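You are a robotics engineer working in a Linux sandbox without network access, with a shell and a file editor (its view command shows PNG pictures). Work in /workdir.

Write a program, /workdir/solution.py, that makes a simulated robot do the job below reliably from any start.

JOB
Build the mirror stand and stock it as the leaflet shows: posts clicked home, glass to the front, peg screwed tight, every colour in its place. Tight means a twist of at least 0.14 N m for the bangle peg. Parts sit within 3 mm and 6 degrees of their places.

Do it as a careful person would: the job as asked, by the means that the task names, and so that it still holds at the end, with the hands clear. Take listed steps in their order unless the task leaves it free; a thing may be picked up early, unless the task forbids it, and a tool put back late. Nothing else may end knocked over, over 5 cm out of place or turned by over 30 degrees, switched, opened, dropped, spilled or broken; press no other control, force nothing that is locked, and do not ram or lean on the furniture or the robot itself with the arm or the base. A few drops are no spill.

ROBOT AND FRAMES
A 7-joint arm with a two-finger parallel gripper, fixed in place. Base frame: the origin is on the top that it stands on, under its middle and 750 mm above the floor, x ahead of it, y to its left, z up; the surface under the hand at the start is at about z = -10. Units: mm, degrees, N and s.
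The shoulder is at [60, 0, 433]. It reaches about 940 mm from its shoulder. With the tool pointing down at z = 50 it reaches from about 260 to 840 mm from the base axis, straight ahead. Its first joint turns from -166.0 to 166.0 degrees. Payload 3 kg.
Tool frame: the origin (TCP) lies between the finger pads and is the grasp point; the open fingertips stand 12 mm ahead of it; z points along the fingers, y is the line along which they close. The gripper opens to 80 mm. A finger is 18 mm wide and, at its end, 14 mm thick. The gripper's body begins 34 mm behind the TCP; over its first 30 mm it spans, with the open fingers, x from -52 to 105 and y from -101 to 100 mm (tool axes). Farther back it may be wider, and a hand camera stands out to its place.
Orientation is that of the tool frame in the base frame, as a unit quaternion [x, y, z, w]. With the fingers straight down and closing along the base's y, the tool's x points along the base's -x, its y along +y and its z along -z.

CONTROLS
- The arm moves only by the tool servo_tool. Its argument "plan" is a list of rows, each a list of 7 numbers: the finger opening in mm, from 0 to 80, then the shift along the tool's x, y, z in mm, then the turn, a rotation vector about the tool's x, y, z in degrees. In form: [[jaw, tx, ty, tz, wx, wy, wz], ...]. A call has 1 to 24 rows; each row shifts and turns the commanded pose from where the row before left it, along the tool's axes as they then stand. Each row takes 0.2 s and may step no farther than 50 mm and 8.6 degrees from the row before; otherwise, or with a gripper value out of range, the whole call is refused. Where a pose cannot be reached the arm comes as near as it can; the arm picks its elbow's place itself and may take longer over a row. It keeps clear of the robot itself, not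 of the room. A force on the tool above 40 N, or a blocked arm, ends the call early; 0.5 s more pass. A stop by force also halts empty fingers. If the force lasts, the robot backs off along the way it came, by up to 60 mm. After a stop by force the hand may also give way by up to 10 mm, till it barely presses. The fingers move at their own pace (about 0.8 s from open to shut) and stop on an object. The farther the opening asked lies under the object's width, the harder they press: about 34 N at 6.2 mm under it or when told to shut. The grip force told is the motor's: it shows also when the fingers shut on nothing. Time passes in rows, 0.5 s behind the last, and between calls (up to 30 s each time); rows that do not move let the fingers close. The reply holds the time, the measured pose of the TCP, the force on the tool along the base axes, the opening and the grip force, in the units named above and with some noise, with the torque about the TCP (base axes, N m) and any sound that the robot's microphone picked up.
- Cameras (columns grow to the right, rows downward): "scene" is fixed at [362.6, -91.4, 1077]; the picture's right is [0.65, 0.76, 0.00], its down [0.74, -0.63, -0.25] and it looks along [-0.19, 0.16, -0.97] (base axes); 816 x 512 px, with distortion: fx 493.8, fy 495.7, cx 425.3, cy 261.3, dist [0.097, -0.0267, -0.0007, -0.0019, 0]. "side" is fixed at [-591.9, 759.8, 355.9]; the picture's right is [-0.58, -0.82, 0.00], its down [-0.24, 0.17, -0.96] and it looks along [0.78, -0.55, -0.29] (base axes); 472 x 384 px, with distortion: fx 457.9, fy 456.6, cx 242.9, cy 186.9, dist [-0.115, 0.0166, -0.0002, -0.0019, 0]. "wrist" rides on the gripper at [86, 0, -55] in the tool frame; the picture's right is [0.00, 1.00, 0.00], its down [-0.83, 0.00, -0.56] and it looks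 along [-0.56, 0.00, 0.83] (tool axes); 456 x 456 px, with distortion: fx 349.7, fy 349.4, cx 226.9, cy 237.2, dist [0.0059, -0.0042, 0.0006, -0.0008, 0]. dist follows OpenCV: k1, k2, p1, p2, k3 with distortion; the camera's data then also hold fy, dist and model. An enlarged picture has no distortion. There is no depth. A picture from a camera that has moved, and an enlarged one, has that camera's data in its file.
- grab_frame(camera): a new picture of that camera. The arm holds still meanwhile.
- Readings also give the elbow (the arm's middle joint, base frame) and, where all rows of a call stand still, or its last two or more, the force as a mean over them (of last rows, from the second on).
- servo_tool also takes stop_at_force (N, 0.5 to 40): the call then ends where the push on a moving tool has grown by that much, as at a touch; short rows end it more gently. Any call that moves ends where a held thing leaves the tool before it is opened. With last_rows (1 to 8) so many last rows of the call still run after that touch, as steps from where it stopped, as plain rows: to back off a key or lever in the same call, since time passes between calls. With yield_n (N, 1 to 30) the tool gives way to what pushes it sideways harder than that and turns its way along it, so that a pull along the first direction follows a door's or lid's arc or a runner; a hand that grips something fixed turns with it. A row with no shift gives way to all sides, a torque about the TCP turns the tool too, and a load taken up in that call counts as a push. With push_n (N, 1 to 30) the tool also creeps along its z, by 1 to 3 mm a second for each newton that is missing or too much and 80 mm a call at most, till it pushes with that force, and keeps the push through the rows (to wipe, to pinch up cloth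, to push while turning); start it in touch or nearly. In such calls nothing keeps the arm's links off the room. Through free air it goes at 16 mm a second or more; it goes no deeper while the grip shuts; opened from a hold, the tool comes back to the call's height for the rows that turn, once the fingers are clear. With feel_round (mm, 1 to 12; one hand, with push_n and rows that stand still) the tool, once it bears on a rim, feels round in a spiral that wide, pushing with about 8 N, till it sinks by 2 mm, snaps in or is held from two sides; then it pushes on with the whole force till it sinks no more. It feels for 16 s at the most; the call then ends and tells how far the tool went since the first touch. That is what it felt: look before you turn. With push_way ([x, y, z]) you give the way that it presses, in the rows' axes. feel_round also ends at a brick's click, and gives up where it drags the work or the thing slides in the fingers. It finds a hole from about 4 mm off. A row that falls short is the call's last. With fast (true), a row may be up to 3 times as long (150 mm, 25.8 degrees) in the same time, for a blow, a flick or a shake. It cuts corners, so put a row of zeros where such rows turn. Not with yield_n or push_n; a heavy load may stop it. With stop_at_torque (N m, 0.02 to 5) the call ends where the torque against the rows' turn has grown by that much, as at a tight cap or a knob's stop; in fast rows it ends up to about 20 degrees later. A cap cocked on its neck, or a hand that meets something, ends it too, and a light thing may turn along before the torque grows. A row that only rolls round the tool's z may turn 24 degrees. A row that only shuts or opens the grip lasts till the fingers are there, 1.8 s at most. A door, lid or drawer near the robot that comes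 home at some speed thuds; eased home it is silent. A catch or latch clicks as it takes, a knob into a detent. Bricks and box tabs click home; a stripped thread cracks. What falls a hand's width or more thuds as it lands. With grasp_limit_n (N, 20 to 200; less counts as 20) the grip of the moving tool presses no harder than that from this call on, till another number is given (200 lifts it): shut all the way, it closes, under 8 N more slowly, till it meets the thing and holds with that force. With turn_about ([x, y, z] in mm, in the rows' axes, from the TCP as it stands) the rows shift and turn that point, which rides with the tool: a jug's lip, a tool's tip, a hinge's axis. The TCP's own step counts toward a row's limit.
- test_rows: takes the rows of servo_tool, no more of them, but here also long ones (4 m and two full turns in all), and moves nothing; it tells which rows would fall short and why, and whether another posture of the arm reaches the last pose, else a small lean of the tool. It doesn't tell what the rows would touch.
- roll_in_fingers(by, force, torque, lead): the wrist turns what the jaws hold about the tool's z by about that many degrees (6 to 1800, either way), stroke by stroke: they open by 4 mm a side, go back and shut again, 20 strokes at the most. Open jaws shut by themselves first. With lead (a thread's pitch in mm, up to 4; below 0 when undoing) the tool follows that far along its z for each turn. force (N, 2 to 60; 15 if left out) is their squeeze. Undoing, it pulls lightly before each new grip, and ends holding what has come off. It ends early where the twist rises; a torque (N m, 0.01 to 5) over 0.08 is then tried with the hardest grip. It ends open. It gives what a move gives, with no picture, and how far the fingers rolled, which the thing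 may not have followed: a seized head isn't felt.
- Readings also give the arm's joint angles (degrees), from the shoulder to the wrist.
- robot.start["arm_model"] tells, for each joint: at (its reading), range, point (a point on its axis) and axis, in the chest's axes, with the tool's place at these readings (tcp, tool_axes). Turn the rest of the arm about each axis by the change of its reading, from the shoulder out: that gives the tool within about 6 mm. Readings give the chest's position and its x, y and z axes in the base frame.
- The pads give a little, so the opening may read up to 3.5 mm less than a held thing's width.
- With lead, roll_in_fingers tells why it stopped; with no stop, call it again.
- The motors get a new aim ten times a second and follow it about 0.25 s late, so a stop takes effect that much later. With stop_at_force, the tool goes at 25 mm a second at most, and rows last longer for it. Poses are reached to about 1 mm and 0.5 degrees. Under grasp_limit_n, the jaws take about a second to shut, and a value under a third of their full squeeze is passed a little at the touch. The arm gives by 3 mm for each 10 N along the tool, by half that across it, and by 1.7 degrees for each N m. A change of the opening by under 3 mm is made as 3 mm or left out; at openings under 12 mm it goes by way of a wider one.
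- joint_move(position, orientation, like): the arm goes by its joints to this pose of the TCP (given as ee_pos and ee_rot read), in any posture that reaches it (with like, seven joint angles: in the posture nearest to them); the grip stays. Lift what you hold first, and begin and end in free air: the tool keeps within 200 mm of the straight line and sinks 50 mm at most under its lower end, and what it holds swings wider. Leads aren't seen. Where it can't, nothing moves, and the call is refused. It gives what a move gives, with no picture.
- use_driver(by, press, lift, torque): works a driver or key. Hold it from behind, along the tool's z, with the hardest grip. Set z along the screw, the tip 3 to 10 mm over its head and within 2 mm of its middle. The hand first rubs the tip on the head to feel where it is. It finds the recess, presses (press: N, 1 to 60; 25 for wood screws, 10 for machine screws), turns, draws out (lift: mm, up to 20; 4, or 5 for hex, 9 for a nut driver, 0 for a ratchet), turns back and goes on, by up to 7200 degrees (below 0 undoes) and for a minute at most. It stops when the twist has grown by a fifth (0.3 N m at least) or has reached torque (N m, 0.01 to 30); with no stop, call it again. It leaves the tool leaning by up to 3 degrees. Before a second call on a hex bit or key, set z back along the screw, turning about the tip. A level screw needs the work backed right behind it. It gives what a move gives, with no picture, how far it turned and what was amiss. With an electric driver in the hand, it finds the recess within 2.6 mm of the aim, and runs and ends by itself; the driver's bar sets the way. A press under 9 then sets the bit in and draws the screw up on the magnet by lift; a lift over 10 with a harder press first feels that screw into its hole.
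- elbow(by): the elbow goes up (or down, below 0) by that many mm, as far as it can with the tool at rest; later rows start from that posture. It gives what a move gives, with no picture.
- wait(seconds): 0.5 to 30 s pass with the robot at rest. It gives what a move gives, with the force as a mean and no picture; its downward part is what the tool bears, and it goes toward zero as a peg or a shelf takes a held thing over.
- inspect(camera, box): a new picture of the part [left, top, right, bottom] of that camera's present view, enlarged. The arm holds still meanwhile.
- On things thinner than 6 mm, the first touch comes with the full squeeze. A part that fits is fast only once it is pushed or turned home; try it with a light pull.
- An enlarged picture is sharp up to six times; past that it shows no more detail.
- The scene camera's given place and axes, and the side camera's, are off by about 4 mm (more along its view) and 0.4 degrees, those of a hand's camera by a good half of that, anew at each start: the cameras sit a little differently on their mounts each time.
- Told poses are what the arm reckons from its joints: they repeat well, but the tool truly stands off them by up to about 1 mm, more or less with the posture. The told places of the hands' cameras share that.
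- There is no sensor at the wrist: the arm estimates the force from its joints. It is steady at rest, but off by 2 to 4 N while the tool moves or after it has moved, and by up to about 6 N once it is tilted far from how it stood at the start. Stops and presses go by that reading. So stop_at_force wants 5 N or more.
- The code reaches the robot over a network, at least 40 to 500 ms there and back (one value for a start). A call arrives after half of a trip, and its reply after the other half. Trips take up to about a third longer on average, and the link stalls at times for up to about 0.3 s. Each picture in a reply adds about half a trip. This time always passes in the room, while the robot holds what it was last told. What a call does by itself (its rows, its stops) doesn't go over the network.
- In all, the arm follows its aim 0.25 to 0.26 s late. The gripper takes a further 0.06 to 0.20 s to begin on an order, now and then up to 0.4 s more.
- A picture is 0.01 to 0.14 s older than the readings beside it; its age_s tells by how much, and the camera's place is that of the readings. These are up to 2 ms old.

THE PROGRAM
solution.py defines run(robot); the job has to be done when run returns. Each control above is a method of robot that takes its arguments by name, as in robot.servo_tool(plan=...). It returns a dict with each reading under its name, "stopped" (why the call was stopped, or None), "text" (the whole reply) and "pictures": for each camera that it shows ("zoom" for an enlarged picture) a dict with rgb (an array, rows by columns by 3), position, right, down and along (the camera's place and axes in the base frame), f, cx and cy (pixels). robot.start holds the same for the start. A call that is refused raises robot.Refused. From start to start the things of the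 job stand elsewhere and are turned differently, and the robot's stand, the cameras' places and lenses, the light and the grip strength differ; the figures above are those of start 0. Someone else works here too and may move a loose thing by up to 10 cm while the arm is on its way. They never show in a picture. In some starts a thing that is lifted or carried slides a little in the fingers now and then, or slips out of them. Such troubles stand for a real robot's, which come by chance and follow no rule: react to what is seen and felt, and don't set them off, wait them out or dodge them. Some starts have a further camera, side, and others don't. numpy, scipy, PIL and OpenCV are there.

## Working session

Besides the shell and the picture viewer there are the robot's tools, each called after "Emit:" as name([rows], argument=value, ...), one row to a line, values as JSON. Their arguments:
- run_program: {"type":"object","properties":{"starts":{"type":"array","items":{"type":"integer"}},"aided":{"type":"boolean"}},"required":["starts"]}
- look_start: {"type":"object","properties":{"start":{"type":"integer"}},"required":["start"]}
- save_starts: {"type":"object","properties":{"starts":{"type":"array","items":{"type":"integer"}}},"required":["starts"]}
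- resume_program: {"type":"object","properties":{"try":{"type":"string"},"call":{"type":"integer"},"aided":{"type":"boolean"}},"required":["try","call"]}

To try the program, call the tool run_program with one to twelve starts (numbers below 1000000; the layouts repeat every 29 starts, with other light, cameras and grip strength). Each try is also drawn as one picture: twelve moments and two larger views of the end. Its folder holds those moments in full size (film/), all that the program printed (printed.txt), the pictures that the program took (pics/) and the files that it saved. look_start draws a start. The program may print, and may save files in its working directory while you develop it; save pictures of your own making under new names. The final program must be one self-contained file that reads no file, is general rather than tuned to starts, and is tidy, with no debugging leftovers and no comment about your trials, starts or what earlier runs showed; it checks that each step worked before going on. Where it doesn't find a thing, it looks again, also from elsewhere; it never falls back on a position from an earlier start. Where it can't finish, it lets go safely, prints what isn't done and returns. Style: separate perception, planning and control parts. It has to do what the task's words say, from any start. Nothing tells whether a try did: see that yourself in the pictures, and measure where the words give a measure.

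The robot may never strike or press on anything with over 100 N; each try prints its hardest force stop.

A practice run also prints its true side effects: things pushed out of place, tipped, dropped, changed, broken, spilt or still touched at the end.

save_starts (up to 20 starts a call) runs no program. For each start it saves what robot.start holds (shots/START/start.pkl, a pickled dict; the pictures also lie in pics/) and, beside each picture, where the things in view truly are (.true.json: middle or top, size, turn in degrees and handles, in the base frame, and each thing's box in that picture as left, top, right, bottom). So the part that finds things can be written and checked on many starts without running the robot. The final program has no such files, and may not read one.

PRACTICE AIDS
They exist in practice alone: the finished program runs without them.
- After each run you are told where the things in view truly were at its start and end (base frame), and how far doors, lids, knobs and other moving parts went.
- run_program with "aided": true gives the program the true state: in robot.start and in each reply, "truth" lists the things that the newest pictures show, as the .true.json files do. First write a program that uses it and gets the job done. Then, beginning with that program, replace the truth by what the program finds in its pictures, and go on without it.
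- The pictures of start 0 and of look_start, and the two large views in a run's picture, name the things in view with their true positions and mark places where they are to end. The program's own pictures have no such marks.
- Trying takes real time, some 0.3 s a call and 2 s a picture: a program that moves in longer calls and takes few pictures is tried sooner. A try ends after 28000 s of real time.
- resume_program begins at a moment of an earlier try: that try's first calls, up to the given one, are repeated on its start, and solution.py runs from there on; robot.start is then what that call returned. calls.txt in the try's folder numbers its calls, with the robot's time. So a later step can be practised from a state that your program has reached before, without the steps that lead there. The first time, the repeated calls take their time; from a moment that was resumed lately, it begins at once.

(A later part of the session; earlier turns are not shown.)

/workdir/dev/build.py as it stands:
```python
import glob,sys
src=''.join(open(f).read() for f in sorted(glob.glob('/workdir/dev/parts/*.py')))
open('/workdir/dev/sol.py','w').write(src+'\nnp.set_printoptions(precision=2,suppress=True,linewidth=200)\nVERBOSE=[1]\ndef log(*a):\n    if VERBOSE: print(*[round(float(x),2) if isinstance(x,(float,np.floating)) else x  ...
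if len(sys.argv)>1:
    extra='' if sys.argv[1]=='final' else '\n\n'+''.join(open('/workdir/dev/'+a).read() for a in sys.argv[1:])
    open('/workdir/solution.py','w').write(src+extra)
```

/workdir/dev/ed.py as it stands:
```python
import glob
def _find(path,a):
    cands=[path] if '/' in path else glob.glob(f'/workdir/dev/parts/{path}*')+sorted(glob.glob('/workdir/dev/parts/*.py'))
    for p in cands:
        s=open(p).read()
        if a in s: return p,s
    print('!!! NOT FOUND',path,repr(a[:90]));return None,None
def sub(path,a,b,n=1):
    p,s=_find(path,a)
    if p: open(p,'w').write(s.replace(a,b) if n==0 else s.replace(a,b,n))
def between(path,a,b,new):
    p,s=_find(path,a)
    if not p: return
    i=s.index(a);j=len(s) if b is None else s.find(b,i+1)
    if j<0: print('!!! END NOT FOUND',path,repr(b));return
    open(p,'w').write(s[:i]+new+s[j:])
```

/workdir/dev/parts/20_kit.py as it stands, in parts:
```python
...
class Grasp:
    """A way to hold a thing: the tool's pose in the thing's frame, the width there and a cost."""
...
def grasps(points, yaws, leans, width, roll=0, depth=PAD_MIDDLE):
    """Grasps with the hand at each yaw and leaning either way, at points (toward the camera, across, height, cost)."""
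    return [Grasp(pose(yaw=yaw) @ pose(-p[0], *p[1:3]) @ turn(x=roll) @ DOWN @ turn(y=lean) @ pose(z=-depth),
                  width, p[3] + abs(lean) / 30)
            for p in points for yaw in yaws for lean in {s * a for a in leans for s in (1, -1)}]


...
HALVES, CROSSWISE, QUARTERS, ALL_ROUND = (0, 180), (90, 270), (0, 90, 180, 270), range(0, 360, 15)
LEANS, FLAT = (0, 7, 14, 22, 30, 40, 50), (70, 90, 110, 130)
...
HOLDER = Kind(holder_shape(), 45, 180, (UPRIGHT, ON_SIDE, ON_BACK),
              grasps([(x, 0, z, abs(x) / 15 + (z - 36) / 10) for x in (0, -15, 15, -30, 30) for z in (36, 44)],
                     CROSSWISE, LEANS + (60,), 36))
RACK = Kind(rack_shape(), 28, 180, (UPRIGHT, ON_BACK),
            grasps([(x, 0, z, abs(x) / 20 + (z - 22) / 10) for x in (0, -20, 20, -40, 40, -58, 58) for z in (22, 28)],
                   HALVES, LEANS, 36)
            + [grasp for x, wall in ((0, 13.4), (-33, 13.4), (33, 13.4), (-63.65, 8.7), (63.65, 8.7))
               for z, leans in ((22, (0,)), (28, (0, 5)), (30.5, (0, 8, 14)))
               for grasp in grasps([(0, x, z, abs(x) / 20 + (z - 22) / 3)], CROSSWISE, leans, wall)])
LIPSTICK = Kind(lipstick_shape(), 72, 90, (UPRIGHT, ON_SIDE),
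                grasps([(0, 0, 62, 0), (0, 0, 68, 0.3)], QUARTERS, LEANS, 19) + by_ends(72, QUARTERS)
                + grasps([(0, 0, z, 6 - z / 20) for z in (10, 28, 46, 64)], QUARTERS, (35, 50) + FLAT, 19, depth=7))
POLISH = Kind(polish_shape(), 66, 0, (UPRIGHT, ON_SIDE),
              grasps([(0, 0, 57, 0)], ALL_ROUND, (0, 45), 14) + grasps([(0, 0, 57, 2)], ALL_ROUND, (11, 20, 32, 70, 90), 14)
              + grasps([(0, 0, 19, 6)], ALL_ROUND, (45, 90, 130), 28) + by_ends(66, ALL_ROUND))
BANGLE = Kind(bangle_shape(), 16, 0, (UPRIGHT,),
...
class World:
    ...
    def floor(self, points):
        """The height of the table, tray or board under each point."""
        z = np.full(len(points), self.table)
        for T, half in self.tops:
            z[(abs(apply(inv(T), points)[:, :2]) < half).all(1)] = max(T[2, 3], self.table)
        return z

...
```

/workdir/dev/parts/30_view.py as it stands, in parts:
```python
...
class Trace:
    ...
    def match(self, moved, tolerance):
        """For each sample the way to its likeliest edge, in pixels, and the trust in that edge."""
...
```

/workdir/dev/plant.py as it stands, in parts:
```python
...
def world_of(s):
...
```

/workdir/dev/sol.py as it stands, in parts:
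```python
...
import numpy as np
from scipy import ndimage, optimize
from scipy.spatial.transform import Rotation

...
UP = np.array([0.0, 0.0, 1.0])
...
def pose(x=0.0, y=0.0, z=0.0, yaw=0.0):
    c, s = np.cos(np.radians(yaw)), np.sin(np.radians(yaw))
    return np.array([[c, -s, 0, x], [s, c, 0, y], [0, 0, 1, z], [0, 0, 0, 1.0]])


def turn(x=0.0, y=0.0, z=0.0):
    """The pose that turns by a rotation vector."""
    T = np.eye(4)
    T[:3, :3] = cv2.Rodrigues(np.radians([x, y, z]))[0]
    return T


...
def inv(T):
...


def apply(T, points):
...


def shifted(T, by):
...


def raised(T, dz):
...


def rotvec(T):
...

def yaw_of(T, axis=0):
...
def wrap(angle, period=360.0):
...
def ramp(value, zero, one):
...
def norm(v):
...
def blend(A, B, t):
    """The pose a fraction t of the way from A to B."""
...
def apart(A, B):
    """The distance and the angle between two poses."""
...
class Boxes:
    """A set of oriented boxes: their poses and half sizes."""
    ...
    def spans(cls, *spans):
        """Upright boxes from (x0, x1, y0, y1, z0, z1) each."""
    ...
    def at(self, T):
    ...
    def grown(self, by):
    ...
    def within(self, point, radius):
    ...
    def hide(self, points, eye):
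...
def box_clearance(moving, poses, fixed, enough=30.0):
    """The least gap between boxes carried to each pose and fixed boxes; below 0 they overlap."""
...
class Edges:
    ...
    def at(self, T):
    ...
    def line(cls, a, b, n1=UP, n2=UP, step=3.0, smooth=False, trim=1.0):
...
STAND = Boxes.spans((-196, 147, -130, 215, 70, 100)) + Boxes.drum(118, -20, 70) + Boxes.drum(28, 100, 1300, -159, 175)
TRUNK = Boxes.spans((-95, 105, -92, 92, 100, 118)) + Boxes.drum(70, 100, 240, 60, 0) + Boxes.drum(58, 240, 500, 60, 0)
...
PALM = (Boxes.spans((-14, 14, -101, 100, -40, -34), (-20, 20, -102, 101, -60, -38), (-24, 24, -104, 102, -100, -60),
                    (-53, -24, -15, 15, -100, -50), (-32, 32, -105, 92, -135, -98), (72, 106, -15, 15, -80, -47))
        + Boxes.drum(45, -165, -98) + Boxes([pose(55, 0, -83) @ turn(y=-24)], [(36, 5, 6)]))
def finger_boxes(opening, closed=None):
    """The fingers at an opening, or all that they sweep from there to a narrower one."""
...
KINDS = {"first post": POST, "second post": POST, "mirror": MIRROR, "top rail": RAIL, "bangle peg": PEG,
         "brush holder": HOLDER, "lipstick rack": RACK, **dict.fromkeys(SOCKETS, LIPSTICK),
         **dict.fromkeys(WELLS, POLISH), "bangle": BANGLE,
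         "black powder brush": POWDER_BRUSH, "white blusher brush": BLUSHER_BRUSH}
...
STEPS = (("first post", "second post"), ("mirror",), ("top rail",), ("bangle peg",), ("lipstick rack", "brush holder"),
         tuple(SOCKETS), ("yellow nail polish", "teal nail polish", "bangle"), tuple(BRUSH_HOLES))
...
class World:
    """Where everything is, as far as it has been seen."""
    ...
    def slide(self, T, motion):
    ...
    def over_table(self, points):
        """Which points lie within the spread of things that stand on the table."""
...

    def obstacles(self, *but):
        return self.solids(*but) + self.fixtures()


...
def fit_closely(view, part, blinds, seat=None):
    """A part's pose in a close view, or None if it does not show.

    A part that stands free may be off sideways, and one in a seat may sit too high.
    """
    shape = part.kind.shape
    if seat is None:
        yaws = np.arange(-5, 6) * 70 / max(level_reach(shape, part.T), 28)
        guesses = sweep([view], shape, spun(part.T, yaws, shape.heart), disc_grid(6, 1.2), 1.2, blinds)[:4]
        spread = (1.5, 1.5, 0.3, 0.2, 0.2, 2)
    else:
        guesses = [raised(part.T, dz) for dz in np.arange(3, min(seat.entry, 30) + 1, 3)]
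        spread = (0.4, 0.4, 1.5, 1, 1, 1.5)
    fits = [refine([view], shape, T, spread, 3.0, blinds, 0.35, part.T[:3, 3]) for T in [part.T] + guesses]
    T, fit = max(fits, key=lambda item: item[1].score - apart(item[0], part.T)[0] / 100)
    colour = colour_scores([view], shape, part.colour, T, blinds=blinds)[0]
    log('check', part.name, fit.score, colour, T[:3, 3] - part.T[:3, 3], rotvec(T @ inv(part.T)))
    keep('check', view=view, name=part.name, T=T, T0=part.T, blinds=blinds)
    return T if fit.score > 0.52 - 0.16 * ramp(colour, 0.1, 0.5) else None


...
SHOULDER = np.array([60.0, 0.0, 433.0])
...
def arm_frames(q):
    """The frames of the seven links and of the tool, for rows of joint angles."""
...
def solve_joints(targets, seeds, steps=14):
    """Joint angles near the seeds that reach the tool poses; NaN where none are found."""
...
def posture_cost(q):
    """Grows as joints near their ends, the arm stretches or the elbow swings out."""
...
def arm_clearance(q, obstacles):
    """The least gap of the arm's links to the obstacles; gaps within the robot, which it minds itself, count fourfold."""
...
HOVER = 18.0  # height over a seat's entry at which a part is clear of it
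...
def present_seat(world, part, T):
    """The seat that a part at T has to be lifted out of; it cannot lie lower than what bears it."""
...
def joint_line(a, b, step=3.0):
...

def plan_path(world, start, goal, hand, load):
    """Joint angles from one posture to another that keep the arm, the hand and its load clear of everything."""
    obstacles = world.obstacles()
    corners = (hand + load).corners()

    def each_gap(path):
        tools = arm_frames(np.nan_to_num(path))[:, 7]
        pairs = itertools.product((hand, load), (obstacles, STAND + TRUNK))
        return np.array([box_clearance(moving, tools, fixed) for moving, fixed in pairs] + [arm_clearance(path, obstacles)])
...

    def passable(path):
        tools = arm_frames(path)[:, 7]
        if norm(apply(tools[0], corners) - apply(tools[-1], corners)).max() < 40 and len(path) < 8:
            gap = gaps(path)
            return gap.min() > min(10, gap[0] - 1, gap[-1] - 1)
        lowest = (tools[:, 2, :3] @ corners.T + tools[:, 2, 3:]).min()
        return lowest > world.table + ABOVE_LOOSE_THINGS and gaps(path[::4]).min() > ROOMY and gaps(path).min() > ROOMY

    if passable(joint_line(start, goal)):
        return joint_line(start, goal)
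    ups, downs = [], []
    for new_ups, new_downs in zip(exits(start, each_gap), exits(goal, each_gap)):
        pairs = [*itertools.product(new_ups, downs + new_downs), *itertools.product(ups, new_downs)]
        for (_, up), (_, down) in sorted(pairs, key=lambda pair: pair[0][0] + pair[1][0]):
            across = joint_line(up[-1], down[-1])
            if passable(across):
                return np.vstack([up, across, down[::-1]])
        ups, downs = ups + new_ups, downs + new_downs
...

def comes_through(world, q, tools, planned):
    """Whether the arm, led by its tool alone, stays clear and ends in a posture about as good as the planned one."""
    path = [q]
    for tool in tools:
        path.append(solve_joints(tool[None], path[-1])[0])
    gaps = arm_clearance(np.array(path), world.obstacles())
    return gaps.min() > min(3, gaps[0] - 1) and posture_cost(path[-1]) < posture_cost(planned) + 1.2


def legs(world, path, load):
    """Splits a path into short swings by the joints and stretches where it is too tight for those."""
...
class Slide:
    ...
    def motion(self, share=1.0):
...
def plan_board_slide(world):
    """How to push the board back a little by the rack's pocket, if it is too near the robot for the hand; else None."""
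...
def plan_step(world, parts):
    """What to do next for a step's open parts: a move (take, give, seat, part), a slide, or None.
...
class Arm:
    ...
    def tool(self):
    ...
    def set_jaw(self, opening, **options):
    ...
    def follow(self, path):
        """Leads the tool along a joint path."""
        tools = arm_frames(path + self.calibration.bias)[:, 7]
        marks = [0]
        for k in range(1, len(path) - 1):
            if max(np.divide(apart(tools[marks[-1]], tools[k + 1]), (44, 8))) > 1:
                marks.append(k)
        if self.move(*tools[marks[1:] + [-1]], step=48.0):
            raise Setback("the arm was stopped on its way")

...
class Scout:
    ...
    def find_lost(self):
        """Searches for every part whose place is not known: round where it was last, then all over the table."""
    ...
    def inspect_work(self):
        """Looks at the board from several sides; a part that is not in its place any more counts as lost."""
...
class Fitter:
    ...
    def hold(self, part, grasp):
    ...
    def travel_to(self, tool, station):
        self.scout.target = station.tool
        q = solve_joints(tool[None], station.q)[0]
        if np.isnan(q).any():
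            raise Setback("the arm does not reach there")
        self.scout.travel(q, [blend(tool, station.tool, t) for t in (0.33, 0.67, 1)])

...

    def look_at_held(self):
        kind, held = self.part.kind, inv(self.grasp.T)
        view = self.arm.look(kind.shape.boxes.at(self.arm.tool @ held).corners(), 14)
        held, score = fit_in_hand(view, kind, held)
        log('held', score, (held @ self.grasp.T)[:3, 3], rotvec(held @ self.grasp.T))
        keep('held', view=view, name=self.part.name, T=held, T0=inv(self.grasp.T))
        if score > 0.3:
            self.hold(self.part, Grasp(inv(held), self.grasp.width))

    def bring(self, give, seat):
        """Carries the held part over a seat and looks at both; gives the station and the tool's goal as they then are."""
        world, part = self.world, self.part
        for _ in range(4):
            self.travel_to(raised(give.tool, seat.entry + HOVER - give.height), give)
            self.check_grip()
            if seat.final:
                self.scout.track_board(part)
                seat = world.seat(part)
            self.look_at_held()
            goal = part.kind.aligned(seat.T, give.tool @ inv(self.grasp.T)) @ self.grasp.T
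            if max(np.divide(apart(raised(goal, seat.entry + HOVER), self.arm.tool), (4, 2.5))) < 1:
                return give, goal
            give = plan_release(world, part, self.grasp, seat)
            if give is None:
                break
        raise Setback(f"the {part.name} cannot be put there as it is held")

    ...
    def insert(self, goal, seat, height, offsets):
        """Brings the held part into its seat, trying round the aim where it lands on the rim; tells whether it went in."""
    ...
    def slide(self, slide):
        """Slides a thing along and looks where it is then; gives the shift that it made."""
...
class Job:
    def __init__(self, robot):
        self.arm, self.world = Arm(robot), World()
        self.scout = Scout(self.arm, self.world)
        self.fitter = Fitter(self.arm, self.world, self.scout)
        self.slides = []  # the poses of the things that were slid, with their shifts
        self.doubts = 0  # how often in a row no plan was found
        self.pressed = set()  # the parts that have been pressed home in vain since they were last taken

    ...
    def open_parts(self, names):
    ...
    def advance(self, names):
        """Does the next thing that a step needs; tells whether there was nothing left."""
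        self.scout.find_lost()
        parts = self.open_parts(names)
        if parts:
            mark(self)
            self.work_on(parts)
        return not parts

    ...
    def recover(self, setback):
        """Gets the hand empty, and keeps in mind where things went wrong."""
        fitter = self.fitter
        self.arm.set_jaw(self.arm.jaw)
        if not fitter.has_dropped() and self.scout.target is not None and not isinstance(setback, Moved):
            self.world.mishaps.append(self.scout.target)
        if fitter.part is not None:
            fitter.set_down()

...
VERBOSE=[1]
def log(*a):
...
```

```bash
cd /workdir/dev; python3 - <<'EOF'
from ed import *
sub('10',"from scipy import ndimage, optimize\n","from scipy import ndimage, optimize, sparse\nfrom scipy.sparse.csgraph import dijkstra\n")
sub('20','''    def obstacles(self, *but):''','''    def haunts(self):
        """The room that the parts outside the stands may take up once someone has moved them."""
        loose = [p for p in self.parts.values() if p.T is not None and not p.placed and not (p.kind.stand and p.T[2, 2] > 0.9)]
        corners = [p.kind.shape.boxes.at(p.T).corners() for p in loose]
        return Boxes.spans(*(np.column_stack([c.min(0), c.max(0)]) for c in corners)).grown((100, 100, 0))

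    def obstacles(self, *but):''')
sub('52','''def comes_through(''','''def carrying_lattice(start, goal, outs, rises):
    """Tool poses round the way between two postures, by stage, shift outward and rise; what is upright stays so."""
    tools = arm_frames(joint_line(start, goal))[:, 7]
    A, B, D = tools[0], tools[-1], tools[-1] @ inv(tools[0])
    spin = sum(rotvec(b @ inv(a))[2] for a, b in zip(tools, tools[1:]))
    spin += wrap(np.degrees(np.arctan2(D[1, 0] - D[0, 1], D[0, 0] + D[1, 1])) - spin)
    headings = np.unwrap([yaw_of(shifted(T, -SHOULDER), 3) for T in tools], period=360)[[0, -1]]
    ends = [(heading, norm((T[:3, 3] - SHOULDER)[:2]), T[2, 3], t) for heading, T, t in zip(headings, (A, B), (0, 1))]
    stages = np.linspace(*ends, 3 + int(max(np.ptp(headings) / 3.5, abs(goal - start).max() / 9, apart(A, B)[0] / 25)))
    lattice = np.zeros((len(stages), len(outs), len(rises), 4, 4))
    for poses, (heading, radius, z, t) in zip(lattice, stages):
        poses[:] = pose(yaw=t * spin) @ blend(A, pose(yaw=-spin) @ B, t)
        poses[..., :3, 3] = apply(pose(*SHOULDER[:2], z, heading), [[(radius + out, 0, rise) for rise in rises] for out in outs])
    return lattice


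def cheapest_way(q, places, risk, source, target):
    """The postures along the least risky way through a lattice, or None."""
    index, links = np.arange(risk.size).reshape(risk.shape), []
    beyond = np.pad(index, 1, constant_values=-1)
    q, places, risk = q.reshape(-1, 7), places.reshape(-1, 3), risk.ravel()
    for shift in itertools.product((0, -1), (-1, 0, 1), (-1, 0, 1)):
        a, b = index.ravel(), np.roll(beyond, shift, (0, 1, 2))[1:-1, 1:-1, 1:-1].ravel()
        k = (b >= 0) & (a != b) & np.isfinite(risk[a] + risk[b]) & (abs(q[a] - q[b]).max(1) < 20)
        a, b = a[k], b[k]
        links.append((np.hypot(norm(places[a] - places[b]), norm(q[a] - q[b])) * (risk[a] + risk[b]), a, b))
    costs, a, b = map(np.concatenate, zip(*links))
    before = dijkstra(sparse.csr_matrix((costs, (a, b)), (risk.size,) * 2), indices=index[source], return_predecessors=True)[1]
    way = [index[target]]
    while before[way[-1]] >= 0:
        way.append(before[way[-1]])
    return q[way[::-1]] if len(way) > 1 else None


SAG = 17.0  # so far a thing may slide down in the fingers


def plan_carry(world, start, goal, hand, load):
    """Joint angles that carry a load low and over the open table, where a fall does least harm; None if there are none."""
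    lattice = carrying_lattice(start, goal, np.arange(-4, 8) * 22.0, np.arange(13) * 20.0)
    fixed, haunts = world.obstacles(), world.haunts()
    middle = load.corners().mean(0)
    sagged = load + load.at(pose(*-SAG * lattice[-1, 0, 0, 2, :3]))
    q, gap, risk = np.zeros((*lattice.shape[:3], 7)), *np.zeros((2, *lattice.shape[:3]))
    for k, seed in enumerate(np.linspace(start, goal, len(lattice))):
        tools = lattice[k].reshape(-1, 4, 4)
        postures, places = solve_joints(tools, seed), tools[:, :3] @ (*middle, 1)
        near = fixed.within(places.mean(0), 480)
        gaps = np.minimum(box_clearance(hand + sagged, tools, near + STAND + TRUNK), arm_clearance(postures, near))
        remote = (apply(inv(world.board), places)[:, 1] > 45) | ~world.over_table(places) | STAND.hide(places, -1e5 * UP)
        q[k].flat, gap[k].flat = postures, gaps
        risk[k].flat = ((places[:, 2] - world.table) / 100 * (1 + 0.5 * remote) + 3 * ramp(gaps, 28, 10) ** 2
                        + 3 * (box_clearance(hand + load, tools, haunts) < 12) + np.minimum(posture_cost(postures), 9) / 6)
    least = np.full(gap.shape, 13.0)
    for end in (0, -1):
        aside = norm(lattice[..., :2, 3] - lattice[end, 4, 0, :2, 3]) + 10 * abs(np.arange(len(q)) - end % len(q))[:, None, None]
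        least = np.minimum(least, min(4, gap[end, 4, 0] - 0.7) + aside / 6)
    way = cheapest_way(q, lattice[..., :3, 3], np.where(gap > least, risk, np.inf), (0, 4, 0), (-1, 4, 0))
    if way is None:
        return None
    path = np.vstack([start] + [joint_line(a, b, 1.5)[1:] for a, b in zip(way, way[1:])])
    gaps = box_clearance(hand + load, arm_frames(path)[:, 7], fixed + STAND + TRUNK)
    return path if gaps.min() > min(3, gaps[0] - 1, gaps[-1] - 1) else None


def comes_through(''')
EOF
python3 - <<'EOF'
p='/workdir/dev/parts/52_plan2.py';s=open(p).read()
# move plan_path after plan_carry
i,j=s.index('def plan_path('),s.index('def carrying_lattice(')
pp=s[i:j];s=s[:i]+s[j:];s=s.replace('def comes_through(',pp+'def comes_through(')
s=s.replace('''    def passable(path):
        tools = arm_frames(path)[:, 7]
        if norm(apply(tools[0], corners) - apply(tools[-1], corners)).max() < 40 and len(path) < 8:
            gap = gaps(path)
            return gap.min() > min(10, gap[0] - 1, gap[-1] - 1)
        lowest''','''    def short_and_free(path):
        A, B = arm_frames(path[[0, -1]])[:, 7]
        return (len(path) < 8 and norm(apply(A, corners) - apply(B, corners)).max() < 40
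                and gaps(path).min() > min(10, *gaps(path[[0, -1]]) - 1))

    def passable(path):
        if short_and_free(path):
            return True
        tools = arm_frames(path)[:, 7]
        lowest''').replace('''    if passable(joint_line(start, goal)):
''','''    if len(load.T) and not short_and_free(joint_line(start, goal)):
        path = plan_carry(world, start, goal, hand, load)
        log('low carry', path is not None)
        if path is not None:
            return path
    if passable(joint_line(start, goal)):
''')
open(p,'w').write(s)
EOF
python3 build.py; cat > k1.py <<'EOF'
# collects carries
from plant import *
VERBOSE.clear()
out=[]
for a in sys.argv[2:]:
    W=world_of(a);sl=plan_board_slide(W)
    if sl: W.slide(sl.T,sl.motion(.85))
    for st in STEPS:
        for _ in range(9):
            parts=[W.parts[n] for n in st if not W.parts[n].placed]
            if not parts: break
            pl=plan_step(W,parts)
            if isinstance(pl,Slide): W.slide(pl.T,pl.motion());continue
            t,g,seat,p=pl;o=present_seat(W,p,p.T);p.T=None
            q0=solve_joints(raised(t.tool,o.entry+HOVER)[None],t.q)[0];q1=solve_joints(raised(g.tool,seat.entry+HOVER-g.height)[None],g.q)[0]
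            out.append((a,p.name,{k:copy.deepcopy(v) for k,v in W.__dict__.items() if k!='parts'},{n:(copy.deepcopy(x.T),x.placed) for n,x in W.parts.items()},q0,q1,t.grasp.T,t.grasp.width,g.tool))
            p.T=raised(g.tool@inv(t.grasp.T),-g.height);p.placed=seat.final
pickle.dump(out,open(sys.argv[1],'wb'))
EOF
cat > k2.py <<'EOF'
from plant import *
import sol
VERBOSE.clear()
def cases(f):
    for a,name,wf,ps,q0,q1,G,w,goal in pickle.load(open(f,'rb')):
        W=World();W.__dict__.update(wf)
        for n,(T,pl) in ps.items(): W.parts[n].T,W.parts[n].placed=T,pl
        yield a,name,W,q0,q1,PALM+finger_boxes(w),KINDS[name].shape.boxes.at(inv(G)),goal
if __name__=='__main__':
  last=None;tt=[]
  for a,name,W,q0,q1,hand,load,goal in cases(sys.argv[1]):
    if a!=last: print('\n',a,end=': ');last=a
    t0=time.time();p=plan_carry(W,q0,q1,hand,load);tt.append(time.time()-t0)
    if p is None: print(name[:3]+name[-2:]+'-NONE',end=' ');continue
    T=arm_frames(p)[:,7];low=(T[:,2,:3]@load.corners().T+T[:,2,3:]).min(1)-W.table
    ok=comes_through(W,q0,[*T[::2],T[-1],goal],solve_joints(goal[None],q1)[0])
    print(f"{low.max():.0f}"+('' if ok else f'j{len(list(legs(W,p,hand+load)))}'),end=' ',flush=True)
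  print('\ntime',np.mean(tt),np.max(tt))
EOF
export OMP_NUM_THREADS=1 OPENBLAS_NUM_THREADS=1; (timeout 500 python3 k1.py /tmp/k_a.pkl 0 1 5 6 13 16 & timeout 500 python3 k1.py /tmp/k_b.pkl 22 25 28 35 10 14; wait); ls -la /tmp/k_*
```

```text
-rw-r--r-- 1 agent agent 365934 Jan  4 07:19 /tmp/k_a.pkl
-rw-r--r-- 1 agent agent 363227 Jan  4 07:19 /tmp/k_b.pkl
```

```bash
cd /workdir/dev; export OMP_NUM_THREADS=1 OPENBLAS_NUM_THREADS=1; (timeout 560 python3 k2.py /tmp/k_a.pkl > /tmp/ka.txt 2>&1 & timeout 560 python3 k2.py /tmp/k_b.pkl > /tmp/kb.txt 2>&1; wait); cat /tmp/ka.txt /tmp/kb.txt
```

```text
 0: 88 87 178 215 122j18 216 133 141j11 121 purck-NONE 138j13 118j11 teash-NONE 144j15 208 207 
 1: 88 87 166 216 210 217 134 206j21 121 orack-NONE purck-NONE 126j11 teash-NONE 179 200 Traceback (most recent call last):
  File "/workdir/dev/k2.py", line 13, in <module>
    t0=time.time();p=plan_carry(W,q0,q1,hand,load);tt.append(time.time()-t0)
                     ~~~~~~~~~~^^^^^^^^^^^^^^^^^^^
  File "/workdir/dev/sol.py", line 1832, in plan_carry
    lattice = carrying_lattice(start, goal, np.arange(-4, 8) * 22.0, np.arange(13) * 20.0)
  File "/workdir/dev/sol.py", line 1795, in carrying_lattice
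    tools = arm_frames(joint_line(start, goal))[:, 7]
                       ~~~~~~~~~~^^^^^^^^^^^^^
  File "/workdir/dev/sol.py", line 1741, in joint_line
    return np.linspace(a, b, 2 + int(abs(b - a).max() / step))
                                 ~~~^^^^^^^^^^^^^^^^^^^^^^^^^
ValueError: cannot convert float NaN to integer

 22: first-NONE secst-NONE 186j9 210j17 165 109 131 132 121 132 125 129 113 189 124j16 244 
 25: 88 87 166 214 62 208 158 216 133 119 130 128 118j9 teash-NONE 129 132 207 
 28: 107 87 166 195 129 115 78j14 129 122 126 128 114 116 144 131 blash-NONE 
 35: 88 87 166 209 209 131j18 217 132 121 orack-NONE purck-NONE 117j11 teash-NONE 129 199 207 
 10: 88 88 165 215 131 92j14 114 130j12 122j10 132 128 116 teash-NONE 186 200 whish-NONE 
 14: 107 87 186 195 163 109 105 121 119 126 125 117 135 185 122 202 
time 0.7650930709445599 1.6004877090454102
```

```bash
cd /workdir/dev; cat > k3.py <<'EOF'
from k2 import *
real=sol.cheapest_way;S={}
def spy(q,places,risk,a,b):
    S.update(q=q,risk=risk,w=real(q,places,risk,a,b));return S['w']
sol.cheapest_way=spy
for f in ('/tmp/k_a.pkl','/tmp/k_b.pkl'):
  for a,name,W,q0,q1,hand,load,goal in cases(f):
    if np.isnan(q0+q1).any(): print('NAN',a,name,q0,q1);continue
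    if a+name[:3] not in sys.argv[1:]: continue
    p=plan_carry(W,q0,q1,hand,load);q,r=S['q'],S['risk']
    print(a,name,p is None,S['w'] is None,q0.round(),q1.round(),'\n  ik',(~np.isnan(q[...,0])).sum((1,2)),'\n  ok',np.isfinite(r).sum((1,2)))
    print('  smooth',(np.isfinite(r[1:]+r[:-1])&(abs(q[1:]-q[:-1]).max(-1)<20)).sum((1,2)))
    for e in (0,-1): print('  ',' '.join(''.join('#' if np.isfinite(r[e,o,z]) else 'n' if np.isnan(q[e,o,z,0]) else '.' for z in range(13)) for o in (3,4,5,6)))
EOF
python3 k3.py 0pur 0tea 1ora 22fir 28bla 10whi 10tea 35tea
```

```text
0 purple lipstick True True [-11.  25.   0. 162.  -0.  -7.   3.] [ 57.  19.   8. 161. 108.  -3. -81.] 
  ik [122 125 121 120 119 119 116 111 109 108 106 108 103 104  98  96  96  92  95] 
  ok [109 110 105  86  78  74  76  78  81  77  74  77  61  62  60  61  61  60  59]
  smooth [107 105  84  77  74  70  70  73  74  74  69  60  59  55  57  55  57  54]
   .############ ############# .############ .############
   .#nnnnnnnnnnn ##nnnnnnnnnn# .#nnnnnnnnn## ###nnnnn#####
0 teal nail polish True True [  3.  28.   0. 161.   0.  -9.   9.] [ 78.  26. -19. 160. 119.  10. -97.] 
  ik [125 126 123 123 121 117 111 110 108 113 107 106 103  95  95 101] 
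  ok [92 90 85 79 74 77 78 77 76 74 60 51 54 48 40 44]
  smooth [85 83 79 73 69 68 74 75 72 60 47 45 44 27 22]
   .############ ############# ..########### ....#########
   .##nnnnnnnnnn ###nnnnnnnnnn ...#nnnnnnnn. ....nnnnnnn##
1 orange lipstick True True [-19.  27.   0. 147.   0.   6. -34.] [ 46.  16.  23. 166.  82.  -6. -55.] 
  ik [156 156 156 156 156 153 149 148 144 140 137 133 128 127 121 117 116 108 105 105  99  97  94] 
  ok [142 136 137 137 129 120 107 108 113 120 123 111 108 104  84  73  77  68  71  72  67  66  66]
  smooth [136 136 135 128 120 104 105 104 109 116 110 106 104  83  73  72  68  61  68  64  57  62]
   .############ ############# .############ .############
   .nnnnnnnnnnnn ##nnnnnnnnnn# .#nnnnnnnn### #############
NAN 1 white blusher brush [  2.56  15.29   0.   146.81   0.    17.9   50.56] [nan nan nan nan nan nan nan]
22 first post True True [-11.  10.  30. 166. 127. -14. -14.] [ -58.   26.    2.  129.    7.   31. -148.] 
  ik [ 50  54  59  61 102 100 107 116 125 135 145 152 156 156 156 156 156 156 156] 
  ok [ 29  29  29  32  72  80  88  93 107 114 123 127 128 127 126 126 129 135 145]
  smooth [ 23  20  21   0  67  73  77  88 102 110 120 124 127 126 126 126 128 135]
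   .#####nnnnnnn ###n##nnnnnnn .###n#nnnnnnn ####nnnnnnnnn
   .############ ############# .############ .############
28 black powder brush True False [ -1.  43.  13. 143. -11. -16.  69.] [ 91.  52.  -8. 101. -19. 115. -15.] 
  ik [156 156 156 156 156 156 156 156 156 156 156 156 156 152 149 152 154 156] 
  ok [102  90  87  65  50  45  42  43  43  39  31  23  25  34  46  78 100 137]
  smooth [76 75 46 39 40 42 42 40 37 31 21 22 24 33 46 74 98]
   ....######### ############# .############ ...##########
   .############ ############# .############ #############
35 teal nail polish True True [-32.  26.   0. 163.   0.  -8. -45.] [ -38.   24.   17.  161. -117.    8.   64.] 
  ik [120 120 120 120 114 109 109 109 104 105 104 101 100  93  95 100] 
  ok [90 90 97 94 92 83 79 72 70 66 59 53 46 45 42 41]
  smooth [84 86 94 89 82 79 72 70 61 58 50 46 34 25 21]
   .######nn#### ############# .############ ...##########
   .##nnnnnnnnnn ###nnnnnnnnnn ...nnnnnnnn## ...nnnnnnnn##
10 teal nail polish True False [-47.  37.   0. 128.   0.  14. -83.] [-44.  24.   0. 166.  -0.  -9. -76.] 
  ik [156 156 156 156 156 156 156 147 135 122 110] 
  ok [136 133 131 129 126 128 130 118 106  95  89]
  smooth [131 129 127 125 122 124 114 102  92  83]
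   ..########### ############# .############ ..###########
   .##nnnnnnnn## ############# .############ ....#########
10 white blusher brush True True [-53.  27.   0. 126.   0.  26.  36.] [-53.  13.  61. 160. 139. -18.  15.] 
  ik [156 156 156 156 156 156 156 156 156 156 149 142 137 133 131  37  41  43  47  49] 
  ok [154 153 154 154 154 139 116  98  93  95  87  89  83  81  80  18  15  12  10  21]
  smooth [153 152 153 153 139 116  98  84  92  83  79  80  70  31   0  10   7   8   8]
   .############ ############# .############ #############
   .####nnnnnnnn #####nnnnnnnn .....nnnnnnnn ....nnnnnnnnn
```

```bash
cd /workdir/dev; python3 - <<'EOF'
from ed import *
between('52','def carrying_lattice(','def plan_path(','''SAG = 17.0  # so far a thing may slide down in the fingers
OUTS, RISES = np.arange(-4, 8) * 22.0, np.arange(13) * 20.0  # how far a load may be led off its plain way
PLAIN = (4, 0)  # where in those it is on that way


def carrying_lattice(start, goal, upright, lean):
    """Tool poses round the way between two postures, by stage, shift outward and rise; they may lean as they rise."""
    tools = arm_frames(joint_line(start, goal))[:, 7]
    A, B, D = tools[0], tools[-1], tools[-1] @ inv(tools[0])
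    spin = sum(rotvec(b @ inv(a))[2] for a, b in zip(tools, tools[1:]))
    spin += wrap(np.degrees(np.arctan2(D[1, 0] - D[0, 1], D[0, 0] + D[1, 1])) - spin)
    headings = np.unwrap([yaw_of(shifted(T, -SHOULDER), 3) for T in tools], period=360)[[0, -1]]
    ends = [(heading, norm((T[:3, 3] - SHOULDER)[:2]), T[2, 3], t) for heading, T, t in zip(headings, (A, B), (0, 1))]
    stages = np.linspace(*ends, 3 + int(max(np.ptp(headings) / 3.5, abs(goal - start).max() / 9, apart(A, B)[0] / 25)))
    lattice = np.zeros((len(stages), len(OUTS), len(RISES), 4, 4))
    for poses, (heading, radius, z, t) in zip(lattice, stages):
        frame = pose(*SHOULDER[:2], z, heading)
        attitude = pose(yaw=t * spin) @ blend(A, pose(yaw=-spin) @ B, t) if upright else arm_frames(start + t * (goal - start))[0, 7]
        poses[:] = [turn(*frame[:3, 1] * lean * rise) @ attitude for rise in RISES]
        poses[..., :3, 3] = apply(frame, [[(radius + out, 0, rise) for rise in RISES] for out in OUTS])
    return lattice


def lattice_risks(world, lattice, seeds, hand, load):
    """The postures at a lattice's poses, and the risk of a way through each: it grows with the height of a fall."""
    fixed, haunts = world.obstacles(), world.haunts()
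    sagged = load + load.at(pose(*-SAG * lattice[-1][PLAIN][2, :3]))
    q, gap, risk = np.zeros((*lattice.shape[:3], 7)), *np.zeros((2, *lattice.shape[:3]))
    for k, seed in enumerate(seeds):
        tools = lattice[k].reshape(-1, 4, 4)
        joints, places = solve_joints(tools, seed), tools[:, :3] @ (*load.corners().mean(0), 1)
        near = fixed.within(places.mean(0), 480)
        gaps = np.minimum(box_clearance(hand + sagged, tools, near + STAND + TRUNK), arm_clearance(joints, near))
        remote = (apply(inv(world.board), places)[:, 1] > 45) | ~world.over_table(places) | STAND.hide(places, -1e5 * UP)
        q[k].flat, gap[k].flat = joints, gaps
        risk[k].flat = ((places[:, 2] - world.table) / 100 * (1 + 0.5 * remote) + 3 * ramp(gaps, 28, 10) ** 2
                        + 3 * (box_clearance(hand + load, tools, haunts) < 12) + np.minimum(posture_cost(joints), 9) / 6)
    least, stage = np.full(gap.shape, 13.0), np.arange(len(q))[:, None, None]
    for end in (0, len(q) - 1):  # next to the ends it may be as tight as it is there
        aside = norm(lattice[..., :2, 3] - lattice[end][PLAIN][:2, 3]) + 10 * abs(stage - end)
        least = np.minimum(least, min(4, gap[end][PLAIN] - 0.7) + aside / 6)
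    return q, np.where(gap > least, risk, np.inf)


def safest_way(q, places, risk, free):
    """The joint path of least risk through a lattice whose every link is free, or None."""
    index, links = np.arange(risk.size).reshape(risk.shape), []
    beyond = np.pad(index, 1, constant_values=-1)
    q, places, risk = q.reshape(-1, 7), places.reshape(-1, 3), risk.ravel()
    for shift in itertools.product((0, -1), (-1, 0, 1), (-1, 0, 1)):
        a, b = index.ravel(), np.roll(beyond, shift, (0, 1, 2))[1:-1, 1:-1, 1:-1].ravel()
        k = (b >= 0) & (a != b) & np.isfinite(risk[a] + risk[b]) & (abs(q[a] - q[b]).max(1) < 20)
        a, b = a[k], b[k]
        links.append((np.hypot(norm(places[a] - places[b]), norm(q[a] - q[b])) * (risk[a] + risk[b]), a, b))
    costs, a, b = map(np.concatenate, zip(*links))
    graph = sparse.csr_matrix((costs, (a, b)), (risk.size,) * 2)
    for _ in range(12):
        before, way = dijkstra(graph, indices=index[0][PLAIN], return_predecessors=True)[1], [index[-1][PLAIN]]
        while before[way[0]] >= 0:
            way.insert(0, before[way[0]])
        lines = {link: joint_line(*q[list(link)], 1.5) for link in zip(way, way[1:])}
        barred = [link for link, line in lines.items() if not free(line)]
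        if not barred:
            return np.vstack([q[way[0]]] + [line[1:] for line in lines.values()]) if lines else None
        for link in barred:
            graph[link] = np.inf
    return None


def plan_carry(world, start, goal, hand, load):
    """Joint angles that carry a load low, over the open table and, if it can be, upright; None if there are none."""
    fixed = world.obstacles() + STAND + TRUNK

    def gap(path):
        return box_clearance(hand + load, arm_frames(path)[:, 7], fixed).min()

    least = min(3, gap(np.array([start, goal])) - 1)
    for upright, lean in ((True, 0), (True, 0.15), (False, 0), (False, 0.15), (True, -0.15), (False, -0.15)):
        lattice = carrying_lattice(start, goal, upright, lean)
        q, risk = lattice_risks(world, lattice, np.linspace(start, goal, len(lattice)), hand, load)
        path = safest_way(q, lattice[..., :3, 3], risk, lambda line: gap(line) > least)
        if path is not None:
            log('carry', upright, lean)
            return path
    return None


''')
sub('52',"        log('low carry', path is not None)\n","")
EOF
python3 build.py; python3 - <<'EOF'
s=open('/workdir/dev/k2.py').read()
s=s.replace("    t0=time.time();p=","    if np.isnan(q0+q1).any(): continue\n    t0=time.time();p=").replace("  last=None;tt=[]","  last=None;tt=[];sol.log=lambda a,u,l:print(('' if u else 'F')+('+' if l>0 else '-' if l else ''),end='')")
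open('/workdir/dev/k2.py','w').write(s)
EOF
export OMP_NUM_THREADS=1 OPENBLAS_NUM_THREADS=1; (timeout 560 python3 k2.py /tmp/k_a.pkl > /tmp/ka.txt 2>&1 & timeout 560 python3 k2.py /tmp/k_b.pkl > /tmp/kb.txt 2>&1; wait); cat /tmp/ka.txt /tmp/kb.txt
```

```text
 0: 88 87 178 215 122j18 216 133 141j11 121 -143j15 138j13 118j11 F76j15 144j15 208 207 
 1: 88 87 166 216 210 217 134 206j21 121 F184 -100 126j11 -115j12 179 200 
 5: 88 87 179 199 81 56j11 109 118 bruer-NONE 128 F126 131 125 118 78 131 211 132 
 6: 108 87 178 207 135 117 -132j21 -131 122 129 127j14 129j13 77 126 107 132 
 13: -171 107j15 165 217 205j15 76 -140j16 131j14 F-122j10 132 125 128 131 186 F-176j14 whish-NONE 
 16: 88 87 192 217 206 113j15 217j20 131 -119j11 F120j12 F123 116 F76j10 134 112 147j13 
time 1.3922438326570177 6.501854658126831

 22: -88j13 secst-NONE 186j9 210j17 165 109 131 132 121 132 125 129 113 189 124j16 244 
 25: 88 87 166 214 62 208 158 216 133 119 130 128 118j9 -150j17 129 132 207 
 28: 107 87 166 195 129 115 78j14 129 122 126 128 114 116 144 131 209 
 35: 88 87 166 209 209 131j18 217 132 121 -125j15 -126 117j11 -115j14 129 199 207 
 10: 88 88 165 215 131 92j14 114 130j12 122j10 132 128 116 115 186 200 whish-NONE 
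 14: 107 87 186 195 163 109 105 121 119 126 125 117 135 185 122 202 
time 1.1138208182816653 5.97001051902771
```

```bash
cd /workdir/dev; python3 - <<'EOF'
import glob,re,collections,numpy as np
A=collections.defaultdict(list);B=collections.defaultdict(list);H=collections.defaultdict(list)
for f in glob.glob('/workdir/runs/0[34][258]_start*/printed.txt'):
    L=open(f).read().split('\n')
    for a,b in zip(L,L[1:]):
        m=re.match(r'\[\d+\] check ([a-z ]+) ([\d.]+) ([\d.]+)',a)
        if m: (A if 'placed' in b else B)[m[1].replace('first ','').replace('second ','')].append((float(m[2]),float(m[3])))
for k in A:
    a,b=np.array(A[k]),np.array(B[k])
    print(k,len(a),'seat score',np.sort(a[:,0])[:4],'colour',np.sort(a[:,1])[:4],'sum',np.sort(a.sum(1))[:3].round(2),'| free',np.sort(b[:,0])[:3],np.sort(b[:,1])[:3])
EOF
grep -n "def colour_scores" -A22 parts/30_view.py
```

```text
post 55 seat score [0.71 0.74 0.74 0.75] colour [0.63 0.63 0.63 0.67] sum [1.41 1.45 1.47] | free [0.77 0.78 0.78] [0.58 0.61 0.61]
mirror 26 seat score [0.78 0.82 0.86 0.86] colour [0.02 0.22 0.24 0.25] sum [0.8  1.12 1.14] | free [0.44 0.45 0.75] [0.  0.  0.5]
top rail 24 seat score [0.78 0.78 0.79 0.79] colour [0.14 0.2  0.21 0.23] sum [0.98 1.   1.01] | free [0.68 0.72 0.73] [0.22 0.5  0.81]
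bangle peg 23 seat score [0.94 0.95 0.95 0.95] colour [0.01 0.04 0.04 0.06] sum [0.96 0.99 0.99] | free [0.13 0.72 0.82] [0. 0. 0.]
brush holder 21 seat score [0.83 0.83 0.83 0.83] colour [0.04 0.06 0.12 0.16] sum [0.93 0.93 0.98] | free [0.81 0.81 0.81] [0.13 0.19 0.25]
lipstick rack 19 seat score [0.73 0.74 0.78 0.79] colour [0.15 0.19 0.21 0.26] sum [1.04 1.05 1.07] | free [0.78 0.79 0.79] [0.28 0.28 0.29]
red lipstick 18 seat score [0.46 0.75 0.78 0.78] colour [0.29 0.29 0.34 0.36] sum [0.85 1.1  1.11] | free [0.68 0.71 0.71] [0.16 0.28 0.29]
pink lipstick 17 seat score [0.76 0.77 0.77 0.79] colour [0.19 0.21 0.29 0.29] sum [0.99 1.02 1.06] | free [0.7  0.71 0.74] [0.5  0.61 0.62]
orange lipstick 18 seat score [0.75 0.76 0.77 0.77] colour [0.23 0.27 0.3  0.32] sum [1.  1.1 1.1] | free [0.74 0.75 0.75] [0.33 0.38 0.39]
purple lipstick 18 seat score [0.75 0.76 0.76 0.77] colour [0.31 0.31 0.32 0.32] sum [1.07 1.11 1.15] | free [0.71 0.72 0.72] [0.44 0.5  0.54]
teal nail polish 17 seat score [0.87 0.89 0.89 0.9 ] colour [0.66 0.68 0.69 0.71] sum [1.55 1.56 1.58] | free [0.79 0.8  0.81] [0.45 0.63 0.63]
bangle 17 seat score [0.58 0.58 0.6  0.6 ] colour [0.7 0.7 0.7 0.8] sum [1.3  1.33 1.38] | free [0.57 0.59 0.6 ] [0.7 0.7 0.7]
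yellow nail polish 17 seat score [0.74 0.75 0.76 0.76] colour [0.38 0.39 0.41 0.41] sum [1.13 1.16 1.16] | free [0.74 0.75 0.75] [0.56 0.69 0.69]
white blusher brush 15 seat score [0.74 0.74 0.76 0.76] colour [0.16 0.46 0.65 0.65] sum [0.92 1.2  1.44] | free [0.69 0.69 0.7 ] [0.52 0.59 0.72]
black powder brush 13 seat score [0.71 0.73 0.75 0.75] colour [0.24 0.65 0.77 0.78] sum [1.07 1.4  1.49] | free [0.62 0.64 0.69] [0.54 0.58 0.58]
239:def colour_scores(views, shape, own, T, shifts=np.zeros((1, 3)), blinds=Boxes(), spots=None):
240-    """For each shift of a pose, the share of a shape's spots that show their colours."""
241-    spots = shape.spots if spots is None else spots
242-    total, count = np.zeros(len(shifts)), np.zeros(len(shifts))
243-    for view in views if len(spots) else ():
244-        eye = apply(inv(T), view.eye)
245-        fronts = spots + (eye - spots) * shape.boxes.front(spots, eye)[:, None]
246-        names, fronts = shape.colours_at(fronts, own), apply(T, fronts)
247-        uv = view.pixels(apply(inv(view.T), fronts) + (shifts @ view.T[:3, :3])[:, None])
248-        shown = view.inside(uv) & ~(blinds + view.blinds).hide(fronts, view.eye)
249-        for name in set(names):
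250-            total += (sample(view.likeness(name), uv[:, names == name]) * shown[:, names == name]).sum(1)
251-        count += shown.sum(1)
252-    return total / (count + 0.15 * len(spots)) if len(spots) else np.full(len(shifts), 0.8)
253-
254-
255-def edge_scores(views, shape, T, shifts, step, blinds=Boxes(), most=90):
256-    """For each shift of a pose, how well a shape's edges show to within half a step."""
257-    total, weight = np.zeros(len(shifts)), np.zeros(len(shifts))
258-    for view in views:
259-        rows = shape.visible(apply(inv(T), view.eye))
260-        rows = rows[np.linspace(0, len(rows) - 1, min(most, len(rows))).astype(int)]
261-        points = apply(T, rows[:, :3])
```

```bash
cd /workdir/dev; grep -n "def polish_shape" -A8 parts/20_kit.py; python3 - <<'EOF'
from ed import *
sub('30',"return T if fit.score > 0.52 - 0.16 * ramp(colour, 0.1, 0.5) else None","return T if fit.score > (0.52 if seat is None else 0.64) - 0.1 * ramp(colour, 0.1, 0.5) else None")
sub('60','''        """Leads the tool along a joint path."""
        tools = arm_frames(path + self.calibration.bias)[:, 7]
        marks = [0]
''','''        """Leads the tool along a joint path, slowly if it holds something."""
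        tools = arm_frames(path + self.calibration.bias)[:, 7]
        marks, step = [0], 44 if self.jaw else 20
''')
sub('60',"(44, 8))) > 1","(step, 8))) > 1")
sub('60',"step=48.0)","step=step + 4.0)")
sub('20','''        """The height of the table, tray or board under each point."""
        z = np.full(len(points), self.table)
        for T, half in self.tops:
''','''        """The height of the table, tray, board or fitted block under each point."""
        z = np.full(len(points), self.table)
        blocks = [p for p in self.parts.values() if p.placed and p.kind in (RACK, HOLDER)]
        for T, half in (*self.tops, *((raised(p.T, p.kind.height), p.kind.shape.edges.points[:, :2].max(0)) for p in blocks)):
''')
sub('20',"grasps([(0, 0, 62, 0), (0, 0, 68, 0.3)], QUARTERS, LEANS, 19)","grasps([(0, 0, 50, 0), (0, 0, 62, 0.8), (0, 0, 68, 1.4)], QUARTERS, LEANS, 19)")
sub('20',"grasps([(0, 0, 57, 0)], ALL_ROUND, (0, 45), 14) + grasps([(0, 0, 57, 2)], ALL_ROUND, (11, 20, 32, 70, 90), 14)\n","grasps([(0, 0, 52, 0), (0, 0, 57, 0.4)], ALL_ROUND, (0, 45), 14)\n              + grasps([(0, 0, 57, 2.4)], ALL_ROUND, (11, 20, 32, 70, 90), 14)\n")
sub('20',"abs(x) / 15 + (z - 36) / 10) for x in (0, -15, 15, -30, 30) for z in (36, 44)]","abs(x) / 15 + (z - 28) / 12) for x in (0, -15, 15, -30, 30) for z in (28, 36, 44)]")
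sub('64','''        if score > 0.3:
            self.hold(self.part, Grasp(inv(held), self.grasp.width))
''','''        swing = norm(rotvec(held @ self.grasp.T))
        if score > 0.3:
            self.hold(self.part, Grasp(inv(held), self.grasp.width))
        return score <= 0.3 or swing < 25
''')
sub('64','''    def look_at_held(self):
''','''    def look_at_held(self):
        """Takes the hold on the part from a look at it; tells whether it is still a firm one."""
''')
sub('64','''            self.look_at_held()
''','''            if not self.look_at_held() and seat.final:
                break
''')
sub('64','''        q = solve_joints(tool[None], station.q)[0]
        if np.isnan(q).any():
''','''        q = solve_joints(tool[None], station.q, 40)[0]
        if np.isnan(q).any():
            q = postures(tool, self.world.obstacles())[0][0]
        if np.isnan(q).any():
''')
sub('70','''        self.scout.find_lost()
        parts''','''        if self.uneasy:
            self.uneasy = False
            self.scout.inspect_work()
        self.scout.find_lost()
        parts''')
sub('70','''        self.doubts = 0 ''','''        self.uneasy = False  # whether something went wrong that may have upset the work
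        self.doubts = 0 ''')
sub('70','''        self.arm.set_jaw(self.arm.jaw)
''','''        self.arm.set_jaw(self.arm.jaw)
        self.uneasy = not isinstance(setback, Moved) and len(self.open_parts(KINDS)) < len(KINDS)
''')
EOF
python3 build.py; python3 - <<'EOF'
from k2 import *
for a,name,W,q0,q1,hand,load,goal in cases('/tmp/k_a.pkl'):
    if np.isnan(q1).any():
        seat=W.seat(W.parts[name]);print(postures(goal,W.obstacles()),postures(raised(goal,40),W.obstacles()))
EOF
```

```text
189:def polish_shape():
190-    shape = Shape.turned([(10.5, 0), (13.8, 3.1), (13.9, 29), (8, 35.7), (7, 66)], [(14, 0, 33), (7.5, 33, 66)], 2.5, (1,))
191-    return shape.painted((0, 0, 22), {36: OWN, np.inf: "white"})
192-
193-
194-def finger_marks():
195-    """The edges of the open fingers' pads, in the tool's frame."""
196-    x, tip, heel, side = 8.8, 9.55, -5.4, (1, 0, 0)
197-    edges = Edges()
(array([[  64.  ,   14.38,   -2.51,  166.09,  -53.51,   -0.77, -136.92]]), array([0.13])) (array([[  75.08,    1.09,    0.  ,  172.97,    0.  ,    5.95, -176.92]]), array([1.9]))
```

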